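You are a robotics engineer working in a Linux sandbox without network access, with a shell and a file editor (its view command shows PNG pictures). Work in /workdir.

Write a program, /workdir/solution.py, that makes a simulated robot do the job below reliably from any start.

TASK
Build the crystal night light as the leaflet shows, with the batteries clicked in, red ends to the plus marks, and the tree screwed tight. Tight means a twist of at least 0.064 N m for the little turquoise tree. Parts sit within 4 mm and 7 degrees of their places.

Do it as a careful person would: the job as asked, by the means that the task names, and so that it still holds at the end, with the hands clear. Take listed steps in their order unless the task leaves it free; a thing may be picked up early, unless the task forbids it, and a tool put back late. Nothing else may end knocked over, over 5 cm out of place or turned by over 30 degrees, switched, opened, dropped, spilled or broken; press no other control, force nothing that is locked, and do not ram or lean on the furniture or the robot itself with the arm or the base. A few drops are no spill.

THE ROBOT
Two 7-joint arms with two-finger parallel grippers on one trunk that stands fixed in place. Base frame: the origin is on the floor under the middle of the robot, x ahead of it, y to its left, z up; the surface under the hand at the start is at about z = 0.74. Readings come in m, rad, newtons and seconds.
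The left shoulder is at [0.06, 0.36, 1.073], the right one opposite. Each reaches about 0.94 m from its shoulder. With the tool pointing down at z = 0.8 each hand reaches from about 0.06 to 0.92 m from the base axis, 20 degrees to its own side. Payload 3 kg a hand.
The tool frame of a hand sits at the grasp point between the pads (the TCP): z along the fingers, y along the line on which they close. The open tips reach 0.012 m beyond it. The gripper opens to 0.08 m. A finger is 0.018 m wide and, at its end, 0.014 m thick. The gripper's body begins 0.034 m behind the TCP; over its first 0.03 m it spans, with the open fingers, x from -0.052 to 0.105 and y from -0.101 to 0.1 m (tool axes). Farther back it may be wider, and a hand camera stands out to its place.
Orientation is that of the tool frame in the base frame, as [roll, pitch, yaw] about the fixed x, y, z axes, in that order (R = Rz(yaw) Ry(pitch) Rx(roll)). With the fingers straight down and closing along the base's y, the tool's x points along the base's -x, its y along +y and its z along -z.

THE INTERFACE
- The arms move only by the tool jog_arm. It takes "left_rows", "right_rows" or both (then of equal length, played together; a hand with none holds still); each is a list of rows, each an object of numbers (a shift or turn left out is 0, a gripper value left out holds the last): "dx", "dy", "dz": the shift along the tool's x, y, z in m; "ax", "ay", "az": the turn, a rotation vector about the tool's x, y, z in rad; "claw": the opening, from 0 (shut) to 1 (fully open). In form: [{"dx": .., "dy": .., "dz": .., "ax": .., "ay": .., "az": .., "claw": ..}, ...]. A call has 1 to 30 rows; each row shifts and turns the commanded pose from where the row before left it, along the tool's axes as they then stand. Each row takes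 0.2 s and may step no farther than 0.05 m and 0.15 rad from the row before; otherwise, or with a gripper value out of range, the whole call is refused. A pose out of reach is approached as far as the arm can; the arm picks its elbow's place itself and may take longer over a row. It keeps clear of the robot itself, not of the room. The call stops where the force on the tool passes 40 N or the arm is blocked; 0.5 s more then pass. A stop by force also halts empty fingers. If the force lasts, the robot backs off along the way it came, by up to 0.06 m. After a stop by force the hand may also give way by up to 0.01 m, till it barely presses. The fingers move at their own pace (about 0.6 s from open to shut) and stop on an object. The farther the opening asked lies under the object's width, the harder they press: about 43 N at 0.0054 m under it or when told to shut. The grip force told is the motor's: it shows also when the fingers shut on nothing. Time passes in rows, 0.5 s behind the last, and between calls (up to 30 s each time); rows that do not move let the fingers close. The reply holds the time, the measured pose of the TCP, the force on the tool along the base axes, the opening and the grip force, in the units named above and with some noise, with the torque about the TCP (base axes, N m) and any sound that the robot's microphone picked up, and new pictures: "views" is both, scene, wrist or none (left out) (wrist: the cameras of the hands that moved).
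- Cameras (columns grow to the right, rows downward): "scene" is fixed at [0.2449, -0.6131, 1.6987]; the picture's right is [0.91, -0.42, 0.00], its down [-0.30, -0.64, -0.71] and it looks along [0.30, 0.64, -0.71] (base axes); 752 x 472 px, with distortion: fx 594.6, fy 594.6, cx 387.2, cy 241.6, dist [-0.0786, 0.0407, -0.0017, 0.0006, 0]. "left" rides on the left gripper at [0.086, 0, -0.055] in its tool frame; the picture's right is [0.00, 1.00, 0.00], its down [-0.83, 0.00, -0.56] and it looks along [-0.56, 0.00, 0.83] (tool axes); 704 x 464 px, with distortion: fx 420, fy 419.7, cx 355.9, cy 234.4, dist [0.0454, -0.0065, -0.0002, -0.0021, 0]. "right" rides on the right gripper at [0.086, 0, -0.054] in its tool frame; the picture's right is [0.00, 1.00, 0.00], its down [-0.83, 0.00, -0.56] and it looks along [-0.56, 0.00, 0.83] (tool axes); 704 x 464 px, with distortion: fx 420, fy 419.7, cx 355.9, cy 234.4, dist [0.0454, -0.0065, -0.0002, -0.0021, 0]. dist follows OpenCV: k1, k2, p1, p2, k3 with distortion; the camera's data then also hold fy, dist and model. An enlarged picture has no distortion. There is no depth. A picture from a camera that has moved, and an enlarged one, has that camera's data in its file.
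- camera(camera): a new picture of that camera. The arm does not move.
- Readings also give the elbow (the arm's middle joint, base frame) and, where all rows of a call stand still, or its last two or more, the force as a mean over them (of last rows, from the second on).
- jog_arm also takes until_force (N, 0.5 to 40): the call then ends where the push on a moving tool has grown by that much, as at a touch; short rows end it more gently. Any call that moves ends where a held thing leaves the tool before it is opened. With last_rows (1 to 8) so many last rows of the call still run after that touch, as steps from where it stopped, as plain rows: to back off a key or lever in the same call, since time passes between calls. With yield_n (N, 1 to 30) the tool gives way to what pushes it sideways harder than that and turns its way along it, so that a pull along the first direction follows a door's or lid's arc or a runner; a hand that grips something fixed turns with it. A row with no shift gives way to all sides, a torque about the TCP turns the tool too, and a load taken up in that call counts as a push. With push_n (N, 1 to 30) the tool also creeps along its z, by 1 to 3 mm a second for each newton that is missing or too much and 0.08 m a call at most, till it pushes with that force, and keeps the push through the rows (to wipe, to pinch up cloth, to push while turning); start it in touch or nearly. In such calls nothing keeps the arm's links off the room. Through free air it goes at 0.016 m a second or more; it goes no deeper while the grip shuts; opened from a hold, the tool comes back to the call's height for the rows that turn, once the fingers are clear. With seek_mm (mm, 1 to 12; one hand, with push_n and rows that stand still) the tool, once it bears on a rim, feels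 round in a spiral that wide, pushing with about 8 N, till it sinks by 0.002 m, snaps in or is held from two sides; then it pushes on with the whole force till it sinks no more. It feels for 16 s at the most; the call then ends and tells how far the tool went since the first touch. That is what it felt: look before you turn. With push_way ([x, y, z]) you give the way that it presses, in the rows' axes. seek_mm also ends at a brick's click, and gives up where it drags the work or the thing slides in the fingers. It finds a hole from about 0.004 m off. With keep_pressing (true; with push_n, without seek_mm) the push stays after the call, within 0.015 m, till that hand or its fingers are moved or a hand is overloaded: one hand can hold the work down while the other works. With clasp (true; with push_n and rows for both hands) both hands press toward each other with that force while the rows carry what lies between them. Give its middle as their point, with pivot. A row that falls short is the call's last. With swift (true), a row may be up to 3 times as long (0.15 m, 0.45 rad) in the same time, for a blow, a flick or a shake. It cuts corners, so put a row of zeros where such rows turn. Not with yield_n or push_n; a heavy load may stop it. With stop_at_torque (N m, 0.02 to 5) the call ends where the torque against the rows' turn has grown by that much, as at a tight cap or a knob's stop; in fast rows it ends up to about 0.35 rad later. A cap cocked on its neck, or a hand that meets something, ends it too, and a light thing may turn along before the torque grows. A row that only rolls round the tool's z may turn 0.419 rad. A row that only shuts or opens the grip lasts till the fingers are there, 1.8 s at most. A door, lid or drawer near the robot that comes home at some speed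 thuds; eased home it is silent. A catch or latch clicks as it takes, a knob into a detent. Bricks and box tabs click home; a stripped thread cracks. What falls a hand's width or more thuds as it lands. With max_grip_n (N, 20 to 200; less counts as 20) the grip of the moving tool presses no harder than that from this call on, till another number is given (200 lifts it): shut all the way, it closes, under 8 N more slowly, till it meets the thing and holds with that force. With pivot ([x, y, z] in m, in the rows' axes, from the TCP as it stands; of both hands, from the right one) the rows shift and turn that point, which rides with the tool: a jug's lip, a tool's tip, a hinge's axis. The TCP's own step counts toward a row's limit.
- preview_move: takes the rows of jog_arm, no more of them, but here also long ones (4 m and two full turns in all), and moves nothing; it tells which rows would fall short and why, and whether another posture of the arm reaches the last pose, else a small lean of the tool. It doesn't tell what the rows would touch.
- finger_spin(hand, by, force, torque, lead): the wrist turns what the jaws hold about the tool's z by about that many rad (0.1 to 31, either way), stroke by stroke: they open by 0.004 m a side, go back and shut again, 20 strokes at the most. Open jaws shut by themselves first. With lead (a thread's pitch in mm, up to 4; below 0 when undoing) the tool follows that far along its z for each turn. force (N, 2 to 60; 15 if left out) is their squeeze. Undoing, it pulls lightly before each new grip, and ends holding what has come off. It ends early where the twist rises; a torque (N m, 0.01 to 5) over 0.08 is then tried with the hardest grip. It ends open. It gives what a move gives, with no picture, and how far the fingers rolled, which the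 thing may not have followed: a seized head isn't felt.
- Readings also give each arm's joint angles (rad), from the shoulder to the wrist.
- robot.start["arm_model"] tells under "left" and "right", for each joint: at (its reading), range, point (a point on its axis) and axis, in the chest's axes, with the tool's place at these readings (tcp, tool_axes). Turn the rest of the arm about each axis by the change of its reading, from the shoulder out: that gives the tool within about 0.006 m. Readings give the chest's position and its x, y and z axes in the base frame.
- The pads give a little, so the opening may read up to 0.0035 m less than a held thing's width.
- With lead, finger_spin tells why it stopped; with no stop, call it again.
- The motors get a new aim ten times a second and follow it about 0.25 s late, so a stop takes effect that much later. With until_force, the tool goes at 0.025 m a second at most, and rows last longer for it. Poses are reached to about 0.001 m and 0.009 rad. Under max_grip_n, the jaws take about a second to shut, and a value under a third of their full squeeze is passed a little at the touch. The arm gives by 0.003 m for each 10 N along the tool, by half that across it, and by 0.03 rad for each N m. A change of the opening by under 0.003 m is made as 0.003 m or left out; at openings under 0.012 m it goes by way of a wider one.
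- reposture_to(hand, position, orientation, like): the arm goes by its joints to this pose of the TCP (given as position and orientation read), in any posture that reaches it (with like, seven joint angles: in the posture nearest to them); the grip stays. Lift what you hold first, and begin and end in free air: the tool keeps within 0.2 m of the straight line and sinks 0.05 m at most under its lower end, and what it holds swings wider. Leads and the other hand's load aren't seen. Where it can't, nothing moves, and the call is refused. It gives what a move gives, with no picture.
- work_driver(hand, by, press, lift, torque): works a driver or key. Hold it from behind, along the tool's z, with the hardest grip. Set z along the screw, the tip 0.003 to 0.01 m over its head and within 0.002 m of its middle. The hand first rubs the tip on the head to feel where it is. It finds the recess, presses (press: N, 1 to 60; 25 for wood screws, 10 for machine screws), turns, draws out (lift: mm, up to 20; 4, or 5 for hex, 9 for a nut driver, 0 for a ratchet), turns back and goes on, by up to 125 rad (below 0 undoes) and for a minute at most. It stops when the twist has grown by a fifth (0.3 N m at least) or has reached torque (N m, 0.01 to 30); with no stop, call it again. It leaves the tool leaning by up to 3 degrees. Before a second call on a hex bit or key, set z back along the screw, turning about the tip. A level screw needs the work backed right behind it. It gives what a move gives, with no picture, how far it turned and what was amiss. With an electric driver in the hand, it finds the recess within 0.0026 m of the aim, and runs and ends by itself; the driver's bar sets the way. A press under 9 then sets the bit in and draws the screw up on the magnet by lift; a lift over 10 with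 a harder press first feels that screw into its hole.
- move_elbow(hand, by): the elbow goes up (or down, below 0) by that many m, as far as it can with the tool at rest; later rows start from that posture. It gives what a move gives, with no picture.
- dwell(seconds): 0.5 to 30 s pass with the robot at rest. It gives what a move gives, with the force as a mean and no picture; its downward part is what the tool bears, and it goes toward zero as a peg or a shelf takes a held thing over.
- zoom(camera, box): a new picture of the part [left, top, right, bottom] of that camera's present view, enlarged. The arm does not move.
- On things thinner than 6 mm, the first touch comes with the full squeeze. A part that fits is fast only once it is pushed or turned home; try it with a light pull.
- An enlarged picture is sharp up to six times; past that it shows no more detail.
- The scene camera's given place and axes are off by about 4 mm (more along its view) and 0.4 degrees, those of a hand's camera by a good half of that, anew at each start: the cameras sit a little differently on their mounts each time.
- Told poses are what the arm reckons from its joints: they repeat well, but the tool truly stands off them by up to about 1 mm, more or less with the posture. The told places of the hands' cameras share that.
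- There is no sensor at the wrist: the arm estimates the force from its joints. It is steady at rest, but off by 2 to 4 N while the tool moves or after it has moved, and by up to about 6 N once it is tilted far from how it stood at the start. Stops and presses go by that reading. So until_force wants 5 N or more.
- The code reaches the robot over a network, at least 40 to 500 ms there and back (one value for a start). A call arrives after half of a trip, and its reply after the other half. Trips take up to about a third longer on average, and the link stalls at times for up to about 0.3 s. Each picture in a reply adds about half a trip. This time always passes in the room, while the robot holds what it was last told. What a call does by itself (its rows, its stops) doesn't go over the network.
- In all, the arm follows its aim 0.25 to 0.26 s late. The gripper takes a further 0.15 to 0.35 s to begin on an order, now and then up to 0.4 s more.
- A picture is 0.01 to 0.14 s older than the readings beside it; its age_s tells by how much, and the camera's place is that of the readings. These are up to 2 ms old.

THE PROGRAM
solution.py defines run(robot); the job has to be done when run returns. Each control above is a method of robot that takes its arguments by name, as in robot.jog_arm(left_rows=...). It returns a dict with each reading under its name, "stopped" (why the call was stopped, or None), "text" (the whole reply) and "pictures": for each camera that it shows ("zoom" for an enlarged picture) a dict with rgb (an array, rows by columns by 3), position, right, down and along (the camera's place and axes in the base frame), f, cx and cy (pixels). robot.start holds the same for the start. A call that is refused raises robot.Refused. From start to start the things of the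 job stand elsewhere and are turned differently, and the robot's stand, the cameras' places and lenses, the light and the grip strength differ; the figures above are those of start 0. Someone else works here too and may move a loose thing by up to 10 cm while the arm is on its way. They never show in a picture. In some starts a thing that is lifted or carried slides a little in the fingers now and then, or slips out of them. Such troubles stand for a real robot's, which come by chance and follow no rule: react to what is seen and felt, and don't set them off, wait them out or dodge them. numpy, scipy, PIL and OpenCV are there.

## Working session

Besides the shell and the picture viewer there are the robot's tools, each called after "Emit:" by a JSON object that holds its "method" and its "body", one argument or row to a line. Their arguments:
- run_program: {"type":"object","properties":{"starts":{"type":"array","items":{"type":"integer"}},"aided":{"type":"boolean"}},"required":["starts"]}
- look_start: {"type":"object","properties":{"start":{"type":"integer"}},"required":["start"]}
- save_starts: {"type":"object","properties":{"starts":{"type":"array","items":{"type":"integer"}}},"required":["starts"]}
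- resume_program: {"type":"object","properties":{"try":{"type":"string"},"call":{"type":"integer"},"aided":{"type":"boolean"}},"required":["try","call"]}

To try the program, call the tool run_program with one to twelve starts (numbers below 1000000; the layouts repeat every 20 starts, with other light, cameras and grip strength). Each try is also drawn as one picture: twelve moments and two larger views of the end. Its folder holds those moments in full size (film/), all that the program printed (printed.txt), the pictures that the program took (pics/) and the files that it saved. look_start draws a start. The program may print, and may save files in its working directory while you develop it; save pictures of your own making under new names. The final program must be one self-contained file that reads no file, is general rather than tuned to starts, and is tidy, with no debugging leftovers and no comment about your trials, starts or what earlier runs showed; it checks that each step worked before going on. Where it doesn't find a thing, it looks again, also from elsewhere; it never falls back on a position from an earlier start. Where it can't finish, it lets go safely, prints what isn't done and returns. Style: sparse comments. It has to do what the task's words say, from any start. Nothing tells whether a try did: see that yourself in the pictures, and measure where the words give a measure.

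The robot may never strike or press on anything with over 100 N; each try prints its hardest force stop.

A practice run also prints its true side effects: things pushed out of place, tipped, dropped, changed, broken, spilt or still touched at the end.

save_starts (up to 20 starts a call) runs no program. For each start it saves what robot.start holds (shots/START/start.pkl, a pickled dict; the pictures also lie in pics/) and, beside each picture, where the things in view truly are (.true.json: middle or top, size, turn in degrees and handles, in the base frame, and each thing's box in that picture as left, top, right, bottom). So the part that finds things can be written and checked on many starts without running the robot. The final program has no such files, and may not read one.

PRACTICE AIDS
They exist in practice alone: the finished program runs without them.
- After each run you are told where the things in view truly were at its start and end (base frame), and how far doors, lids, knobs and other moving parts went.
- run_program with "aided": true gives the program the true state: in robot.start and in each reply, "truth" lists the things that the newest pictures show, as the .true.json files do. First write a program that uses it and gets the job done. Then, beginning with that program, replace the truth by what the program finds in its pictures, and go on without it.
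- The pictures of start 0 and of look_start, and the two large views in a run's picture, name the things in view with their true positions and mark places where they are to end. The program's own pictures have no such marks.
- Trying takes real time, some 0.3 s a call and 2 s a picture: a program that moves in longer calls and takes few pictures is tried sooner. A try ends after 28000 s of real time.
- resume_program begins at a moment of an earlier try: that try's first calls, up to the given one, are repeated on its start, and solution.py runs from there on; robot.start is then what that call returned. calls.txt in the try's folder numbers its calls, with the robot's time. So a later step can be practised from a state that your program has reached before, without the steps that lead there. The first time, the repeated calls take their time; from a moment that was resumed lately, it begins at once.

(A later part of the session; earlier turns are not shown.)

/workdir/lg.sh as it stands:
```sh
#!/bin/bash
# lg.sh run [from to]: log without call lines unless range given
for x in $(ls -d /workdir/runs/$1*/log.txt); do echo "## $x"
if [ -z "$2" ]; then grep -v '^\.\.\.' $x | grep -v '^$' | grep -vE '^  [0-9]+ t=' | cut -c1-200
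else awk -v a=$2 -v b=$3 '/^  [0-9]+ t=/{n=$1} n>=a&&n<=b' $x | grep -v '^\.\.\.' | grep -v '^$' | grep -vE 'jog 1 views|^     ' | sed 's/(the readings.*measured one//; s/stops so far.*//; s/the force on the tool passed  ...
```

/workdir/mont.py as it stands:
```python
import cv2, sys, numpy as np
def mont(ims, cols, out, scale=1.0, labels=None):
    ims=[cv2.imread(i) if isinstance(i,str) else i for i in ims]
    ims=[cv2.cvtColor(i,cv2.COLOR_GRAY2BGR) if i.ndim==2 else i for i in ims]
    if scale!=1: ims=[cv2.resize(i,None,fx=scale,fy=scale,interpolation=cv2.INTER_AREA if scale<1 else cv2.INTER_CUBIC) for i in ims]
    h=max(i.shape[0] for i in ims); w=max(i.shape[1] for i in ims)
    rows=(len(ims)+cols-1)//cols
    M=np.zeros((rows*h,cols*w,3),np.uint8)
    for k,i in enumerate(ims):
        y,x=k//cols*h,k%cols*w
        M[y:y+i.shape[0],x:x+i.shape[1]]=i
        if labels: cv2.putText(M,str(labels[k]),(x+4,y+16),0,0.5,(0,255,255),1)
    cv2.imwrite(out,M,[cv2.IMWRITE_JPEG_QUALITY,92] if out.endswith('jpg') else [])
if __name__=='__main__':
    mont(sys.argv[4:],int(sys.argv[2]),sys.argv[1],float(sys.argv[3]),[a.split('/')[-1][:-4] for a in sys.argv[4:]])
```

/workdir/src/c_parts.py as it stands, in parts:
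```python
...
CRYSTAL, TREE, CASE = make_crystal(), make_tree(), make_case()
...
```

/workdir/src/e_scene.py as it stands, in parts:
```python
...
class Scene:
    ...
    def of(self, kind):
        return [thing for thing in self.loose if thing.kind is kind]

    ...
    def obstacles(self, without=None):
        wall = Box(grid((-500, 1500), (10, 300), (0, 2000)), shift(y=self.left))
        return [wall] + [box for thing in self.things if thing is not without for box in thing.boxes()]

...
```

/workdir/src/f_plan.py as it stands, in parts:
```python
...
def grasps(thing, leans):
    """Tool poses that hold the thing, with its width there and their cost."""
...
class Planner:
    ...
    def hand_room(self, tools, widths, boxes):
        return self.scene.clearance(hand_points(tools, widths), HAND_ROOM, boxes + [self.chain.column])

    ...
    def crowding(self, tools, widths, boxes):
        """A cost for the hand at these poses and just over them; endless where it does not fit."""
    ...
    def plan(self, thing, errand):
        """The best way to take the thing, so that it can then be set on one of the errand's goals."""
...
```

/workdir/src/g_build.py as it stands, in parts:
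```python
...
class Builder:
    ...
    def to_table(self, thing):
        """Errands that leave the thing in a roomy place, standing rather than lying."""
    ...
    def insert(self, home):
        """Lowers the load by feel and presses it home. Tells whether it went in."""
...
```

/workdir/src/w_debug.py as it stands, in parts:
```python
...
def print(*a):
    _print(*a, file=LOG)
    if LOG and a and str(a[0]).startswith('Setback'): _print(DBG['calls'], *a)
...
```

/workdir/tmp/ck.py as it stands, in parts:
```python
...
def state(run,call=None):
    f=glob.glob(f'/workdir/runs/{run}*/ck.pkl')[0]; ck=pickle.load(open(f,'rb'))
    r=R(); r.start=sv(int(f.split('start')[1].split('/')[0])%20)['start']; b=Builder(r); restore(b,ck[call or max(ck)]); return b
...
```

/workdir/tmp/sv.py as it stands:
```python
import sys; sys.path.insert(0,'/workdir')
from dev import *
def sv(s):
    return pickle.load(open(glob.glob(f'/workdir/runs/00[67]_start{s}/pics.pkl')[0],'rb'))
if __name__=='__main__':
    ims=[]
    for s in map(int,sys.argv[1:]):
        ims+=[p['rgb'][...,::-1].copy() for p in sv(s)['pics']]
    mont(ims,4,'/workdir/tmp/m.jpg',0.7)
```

View /workdir/tmp/m.jpg

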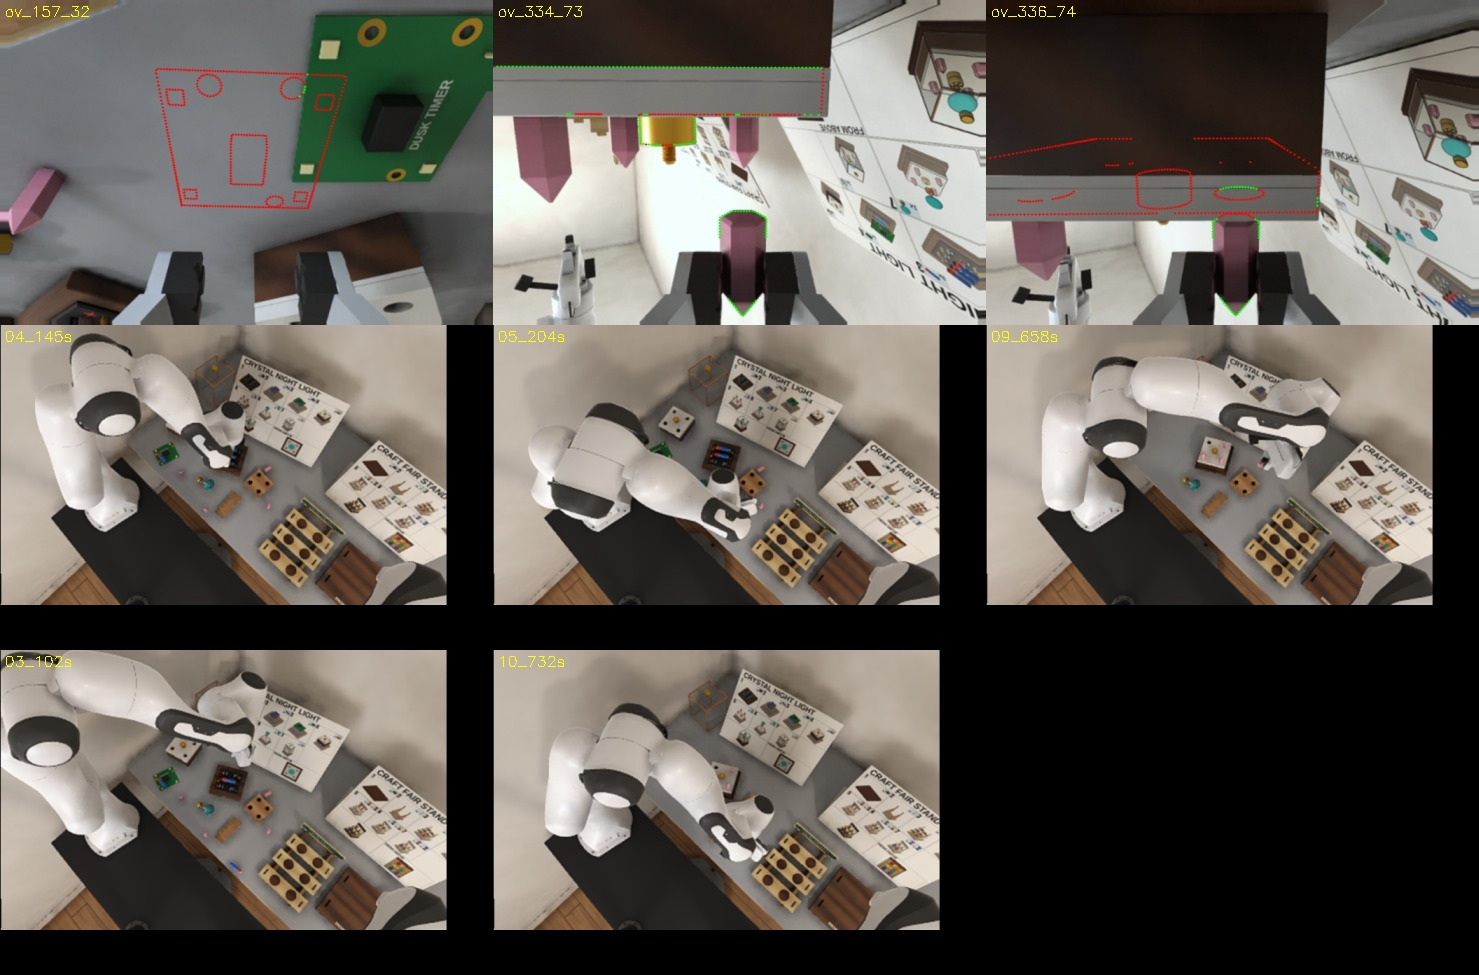

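```bash
cd /workdir && grep -h "leaflet m=" runs/02[02]*/log.txt | cut -c1-80 | awk '{print $1,$2,$4,$5}' | sort | uniq -c | sort -k4 | awk '{printf "%s | ", $0} END {print ""}' | cut -c1-1500; for f in runs/02[02]*/log.txt; do echo $f $(grep -m1 "leaflet m=" $f); done; cat > tmp/t4.py <<'E'
import sys; sys.path.insert(0,'/workdir/tmp')
from ck import *
np.set_printoptions(precision=2)
b=state('022_start26',460); s=b.scene; pl=b.planner
for t in s.things: print(t.kind.name, round(t.merit,2), t.middle*1000, t.T[:3,2])
t=s.of(TREE)[0]
for e in b.to_table(t):
    tools,w,c=grasps(t,e.leans)
    bx=s.obstacles(t)
    cr=pl.crowding(tools,np.minimum(w+0.016,0.08),bx); cr2=pl.crowding(tools,w+0.005,bx)
    print(len(e.goals),len(tools),np.isfinite(cr).sum(),np.isfinite(cr2).sum(), np.round(pl.hand_room(tools,w+0.005,bx)*1000,1), pl.plan(t,e))
E
cd tmp; python t4.py
```

```text
      1 leaflet m=0.62 101.6 854. |       1 leaflet m=0.82 104. 854. |       1 leaflet m=0.66 104.7 854. |       1 leaflet m=0.44 114.7 854. |       1 leaflet m=0.48 115.8 854. |       1 leaflet m=0.58 116.1 854. |       1 leaflet m=0.48 116.5 854. |       1 leaflet m=0.52 135.1 854. |       1 leaflet m=0.65 135.2 854. |       1 leaflet m=0.64 135.6 854. |       1 leaflet m=0.44 135.9 854. |       1 leaflet m=0.47 147.3 854. |       1 leaflet m=0.68 148.9 854. |       1 leaflet m=0.66 149.7 854. |       1 leaflet m=0.71 149.7 854. |       1 leaflet m=0.58 149.8 854. |       1 leaflet m=0.66 150.1 854. |       1 leaflet m=0.73 168.4 854. |       1 leaflet m=0.70 181.7 854. |       1 leaflet m=0.65 181.8 854. |       1 leaflet m=0.75 182.3 854. |       1 leaflet m=0.63 182.4 854. |       1 leaflet m=0.65 182.4 854. |       1 leaflet m=0.78 182.5 854. |       1 leaflet m=0.38 182.9 854. |       1 leaflet m=0.61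 22.4 854. |       1 leaflet m=0.43 24.8 854. |       1 leaflet m=0.76 35.3 854. |       1 leaflet m=0.54 36. 854. |       1 leaflet m=0.34 43.8 854. |       1 leaflet m=0.51 63.6 854. |       1 leaflet m=0.59 67.6 854. |       1 leaflet m=0.61 716.7 -328.9 |       1 leaflet m=0.55 716.9 -327.1 |       1 leaflet m=0.51 717.8 -327.7 |       1 leaflet m=0.52 717.8 -328.3 |       2 leaflet m=0.56 717.8 -328.6 |       1 leaflet m=0.55 718.6 -326.6 |       1 leaflet m=0.38 719.5 -485.8 |       1 leaflet m=0.39 719.6 -493.3 |       1 leaflet m=0.75 77.2 854. |       1 leaflet m=
runs/020_start22/log.txt leaflet m=0.58 [684.8 149.8 854. ] yaw 4.7 lean 20.0
runs/020_start24/log.txt leaflet m=0.51 [747.8 63.6 854. ] yaw -3.3 lean 20.0
runs/020_start26/log.txt leaflet m=0.48 [716.4 116.5 854. ] yaw 13.7 lean 20.0
runs/020_start27/log.txt leaflet m=0.75 [740.5 182.3 854. ] yaw -7.2 lean 20.0
runs/020_start29/log.txt leaflet m=0.73 [876.7 168.4 854. ] yaw -5.9 lean 20.0
runs/020_start30/log.txt leaflet m=0.59 [798.7 67.6 854. ] yaw 0.7 lean 20.0
runs/020_start31/log.txt leaflet m=0.76 [762.9 35.3 854. ] yaw -12.1 lean 20.0
runs/020_start32/log.txt leaflet m=0.66 [868.2 104.7 854. ] yaw -4.0 lean 20.0
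runs/022_start22/log.txt leaflet m=0.61 [ 716.7 -328.9 854. ] yaw -0.1 lean 20.0
runs/022_start26/log.txt leaflet m=0.58 [716.1 116.1 854. ] yaw 13.5 lean 20.0
runs/022_start27/log.txt leaflet m=0.78 [740.6 182.5 854. ] yaw -7.2 lean 20.0
runs/022_start33/log.txt leaflet m=0.77 [877.3 95.7 854. ] yaw -9.6 lean 20.0
runs/022_start34/log.txt leaflet m=0.75 [819.9 77.2 854. ] yaw -10.4 lean 20.0
runs/022_start35/log.txt leaflet m=0.62 [793.5 101.6 854. ] yaw 3.7 lean 20.0
leaflet 0.64 [753.83 135.61 853.99] [0.34 0.05 0.94]
stand 0.78 [ 407.43 -264.86  772.  ] [0. 0. 1.]
block 0.87 [471.79  -0.7  748.5 ] [0. 0. 1.]
rest 0.59 [325.77  25.67 748.  ] [0. 0. 1.]
tree 0.72 [324.6  152.62 760.93] [ 0.18 -0.95  0.25]
case 0.78 [668.07 431.64 822.  ] [0. 0. 1.]
cover 1.0 [470.01 162.17 793.25] [ 0. -0.  1.]
battery 1.0 [470.37 161.1  770.9 ] [-0.46  0.89 -0.  ]
battery 1.0 [497.   174.91 770.9 ] [-0.46  0.89  0.  ]
battery 1.0 [443.74 147.29 770.9 ] [-0.46  0.89 -0.  ]
board 1.0 [470.37 161.1  787.5 ] [0. 0. 1.]
base 0.76 [470.37 161.1  764.  ] [0. 0. 1.]
crystal 1.0 [514.52 148.14 817.75] [0. 0. 1.]
crystal 1.0 [455.98 117.66 817.75] [0. 0. 1.]
crystal 1.0 [425.5  176.2  817.75] [0. 0. 1.]
crystal 1.0 [484.04 206.68 817.75] [ 0. -0.  1.]
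36 20 0 0 [-27.2 -17.1 -16.5 -17.3 -14.   -7.3  -8.1  -6.7  -7.1  -5.9 -27.2 -15.2 -11.9  -8.1  -7.3 -14.  -17.3 -16.5 -17.1 -17.9] None
36 10 0 0 [ -9.1  -9.   -7.5 -14.2  -8.   -9.1  -7.5  -9.   -8.  -14.2] None
36 20 0 0 [-27.2 -17.1 -16.5 -17.3 -14.   -7.3  -8.1  -6.7  -7.1  -5.9 -27.2 -15.2 -11.9  -8.1  -7.3 -14.  -17.3 -16.5 -17.1 -17.9] None
```

```bash
cd /workdir && W=330 ./lg.sh 022_start27 133 166 | grep -v " rep " | sed 's/the commanded pose is now the measured one//'; python mont.py tmp/m.jpg 3 0.75 $(ls runs/022_start27/ov_1[4-9]* | awk -F_ '$3>=146 && $3<=193' | head -9)
```

```text
## /workdir/runs/022_start27/log.txt
[133] inspect board False [0.68 0.7 ] [  -0.07    0.35    0.     -0.     -0.   -179.84]
[133] == take board 3.8 [298.17 420.83 745.9 ] lean 10 0.0254 0.0414
  136 t=258.2 jog 2  p=[305.3 419.  816.3] F=[ 0.3  0.6 -1.1] w=41.3 g=0    
[137] inspect board False [0.84] [-0.38 -0.39  0.    0.    0.    0.02]
  138 t=261.4 jog 6  p=[301.8 419.9 784. ] F=[-0.1 -0.5 -1.8] w=41.3 g=0    
[139] inspect board False [0.83] [0.04 0.3  0.   0.   0.   0.01]
  140 t=264.1 jog 4 until=9 p=[301.  421.1 772.7] F=[ 0.5 -0.7 -0.4] w=41.3 g=0    
  141 t=266.3 jog 7 until=9 p=[299.9 420.7 756.7] F=[ 1.4 -0.6 -0.6] w=41.3 g=0    
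  142 t=268.1 jog 3 max_g=40 p=[299.9 420.6 756.8] F=[ 1.5 -0.6 -0.6] w=25.2 g=26    
  143 t=269.6 jog 4  p=[299.5 420.  772.3] F=[ 0.5  0.  -2.7] w=25.2 g=26    
  144 t=270.8 jog 2  p=[299.7 420.6 796.7] F=[ 1.   0.7 -3. ] w=25.2 g=26    
[145] load board 0.9 [ 0.11 -0.02  0.77 -0.07 -0.47  0.02] 
[152] load board 0.9 [-0.1  -0.06  2.4  -0.01 -2.27  0.11] 
[152] carrier 0.96 [ 1.15 -0.25  0.    0.    0.   -0.06]
  153 t=285.4 jog 3  p=[373.  263.1 817. ] F=[ 0.5 -0.7 -1. ] w=25.2 g=26    
[154] load board 0.89 [-0.09 -0.01  0.1   0.01  0.17  0.05] 
[154] carrier 0.95 [-0.1  -0.17  0.    0.    0.    0.18]
  155 t=288.0 jog 3 until=7 p=[373.  263.6 813.9] F=[ 1.   0.2 -1.5] w=25.2 g=26    
  156 t=289.3 jog 3 until=7 p=[372.2 262.9 810.4] F=[ 0.7  0.7 -2.9] w=25.2 g=26    
  157 t=291.2 jog 8 until=7 p=[373.4 263.8 807.6] F=[-0.4  0.2 -0.4] w=25.2 g=26   row 5: touch 
[157] height [0.71 0.44 5.98]
  158 t=303.0 jog 12 push_=12 seek_=3 p=[374.3 261.3 803.3] F=[ 0.3  0.1 -2.3] w=25.2 g=26   row 12: it sank and bears again, or is held from two sides;  the left tool went since the first touch: [0.0014, -0.002, -0.0036]
  159 t=306.2 jog 12 push_=12 p=[374.4 261.3 803. ] F=[-4.2  1.3 12.5] w=25.2 g=26    
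[159] height [ 1.71 -2.06  1.38]
  160 t=308.2 jog 2  p=[374.4 261.3 803. ] F=[-0.3 -0.2 -1.8] w=37.2 g=0    
  161 t=310.0 jog 5  p=[375.9 260.8 818.8] F=[ 0.1 -0.6 -1.9] w=37.2 g=0    
  162 t=311.4 jog 3  p=[381.2 258.8 862.2] F=[-0.1 -0.3 -2. ] w=37.2 g=0    
[163] seated board 0.64 [ 2.44 -0.8   0.    0.    0.   -2.38]
[166] glance False
[166] == take cover 2.0 [427.72 459.44 775.25] lean 10 0.0238 0.0398
```

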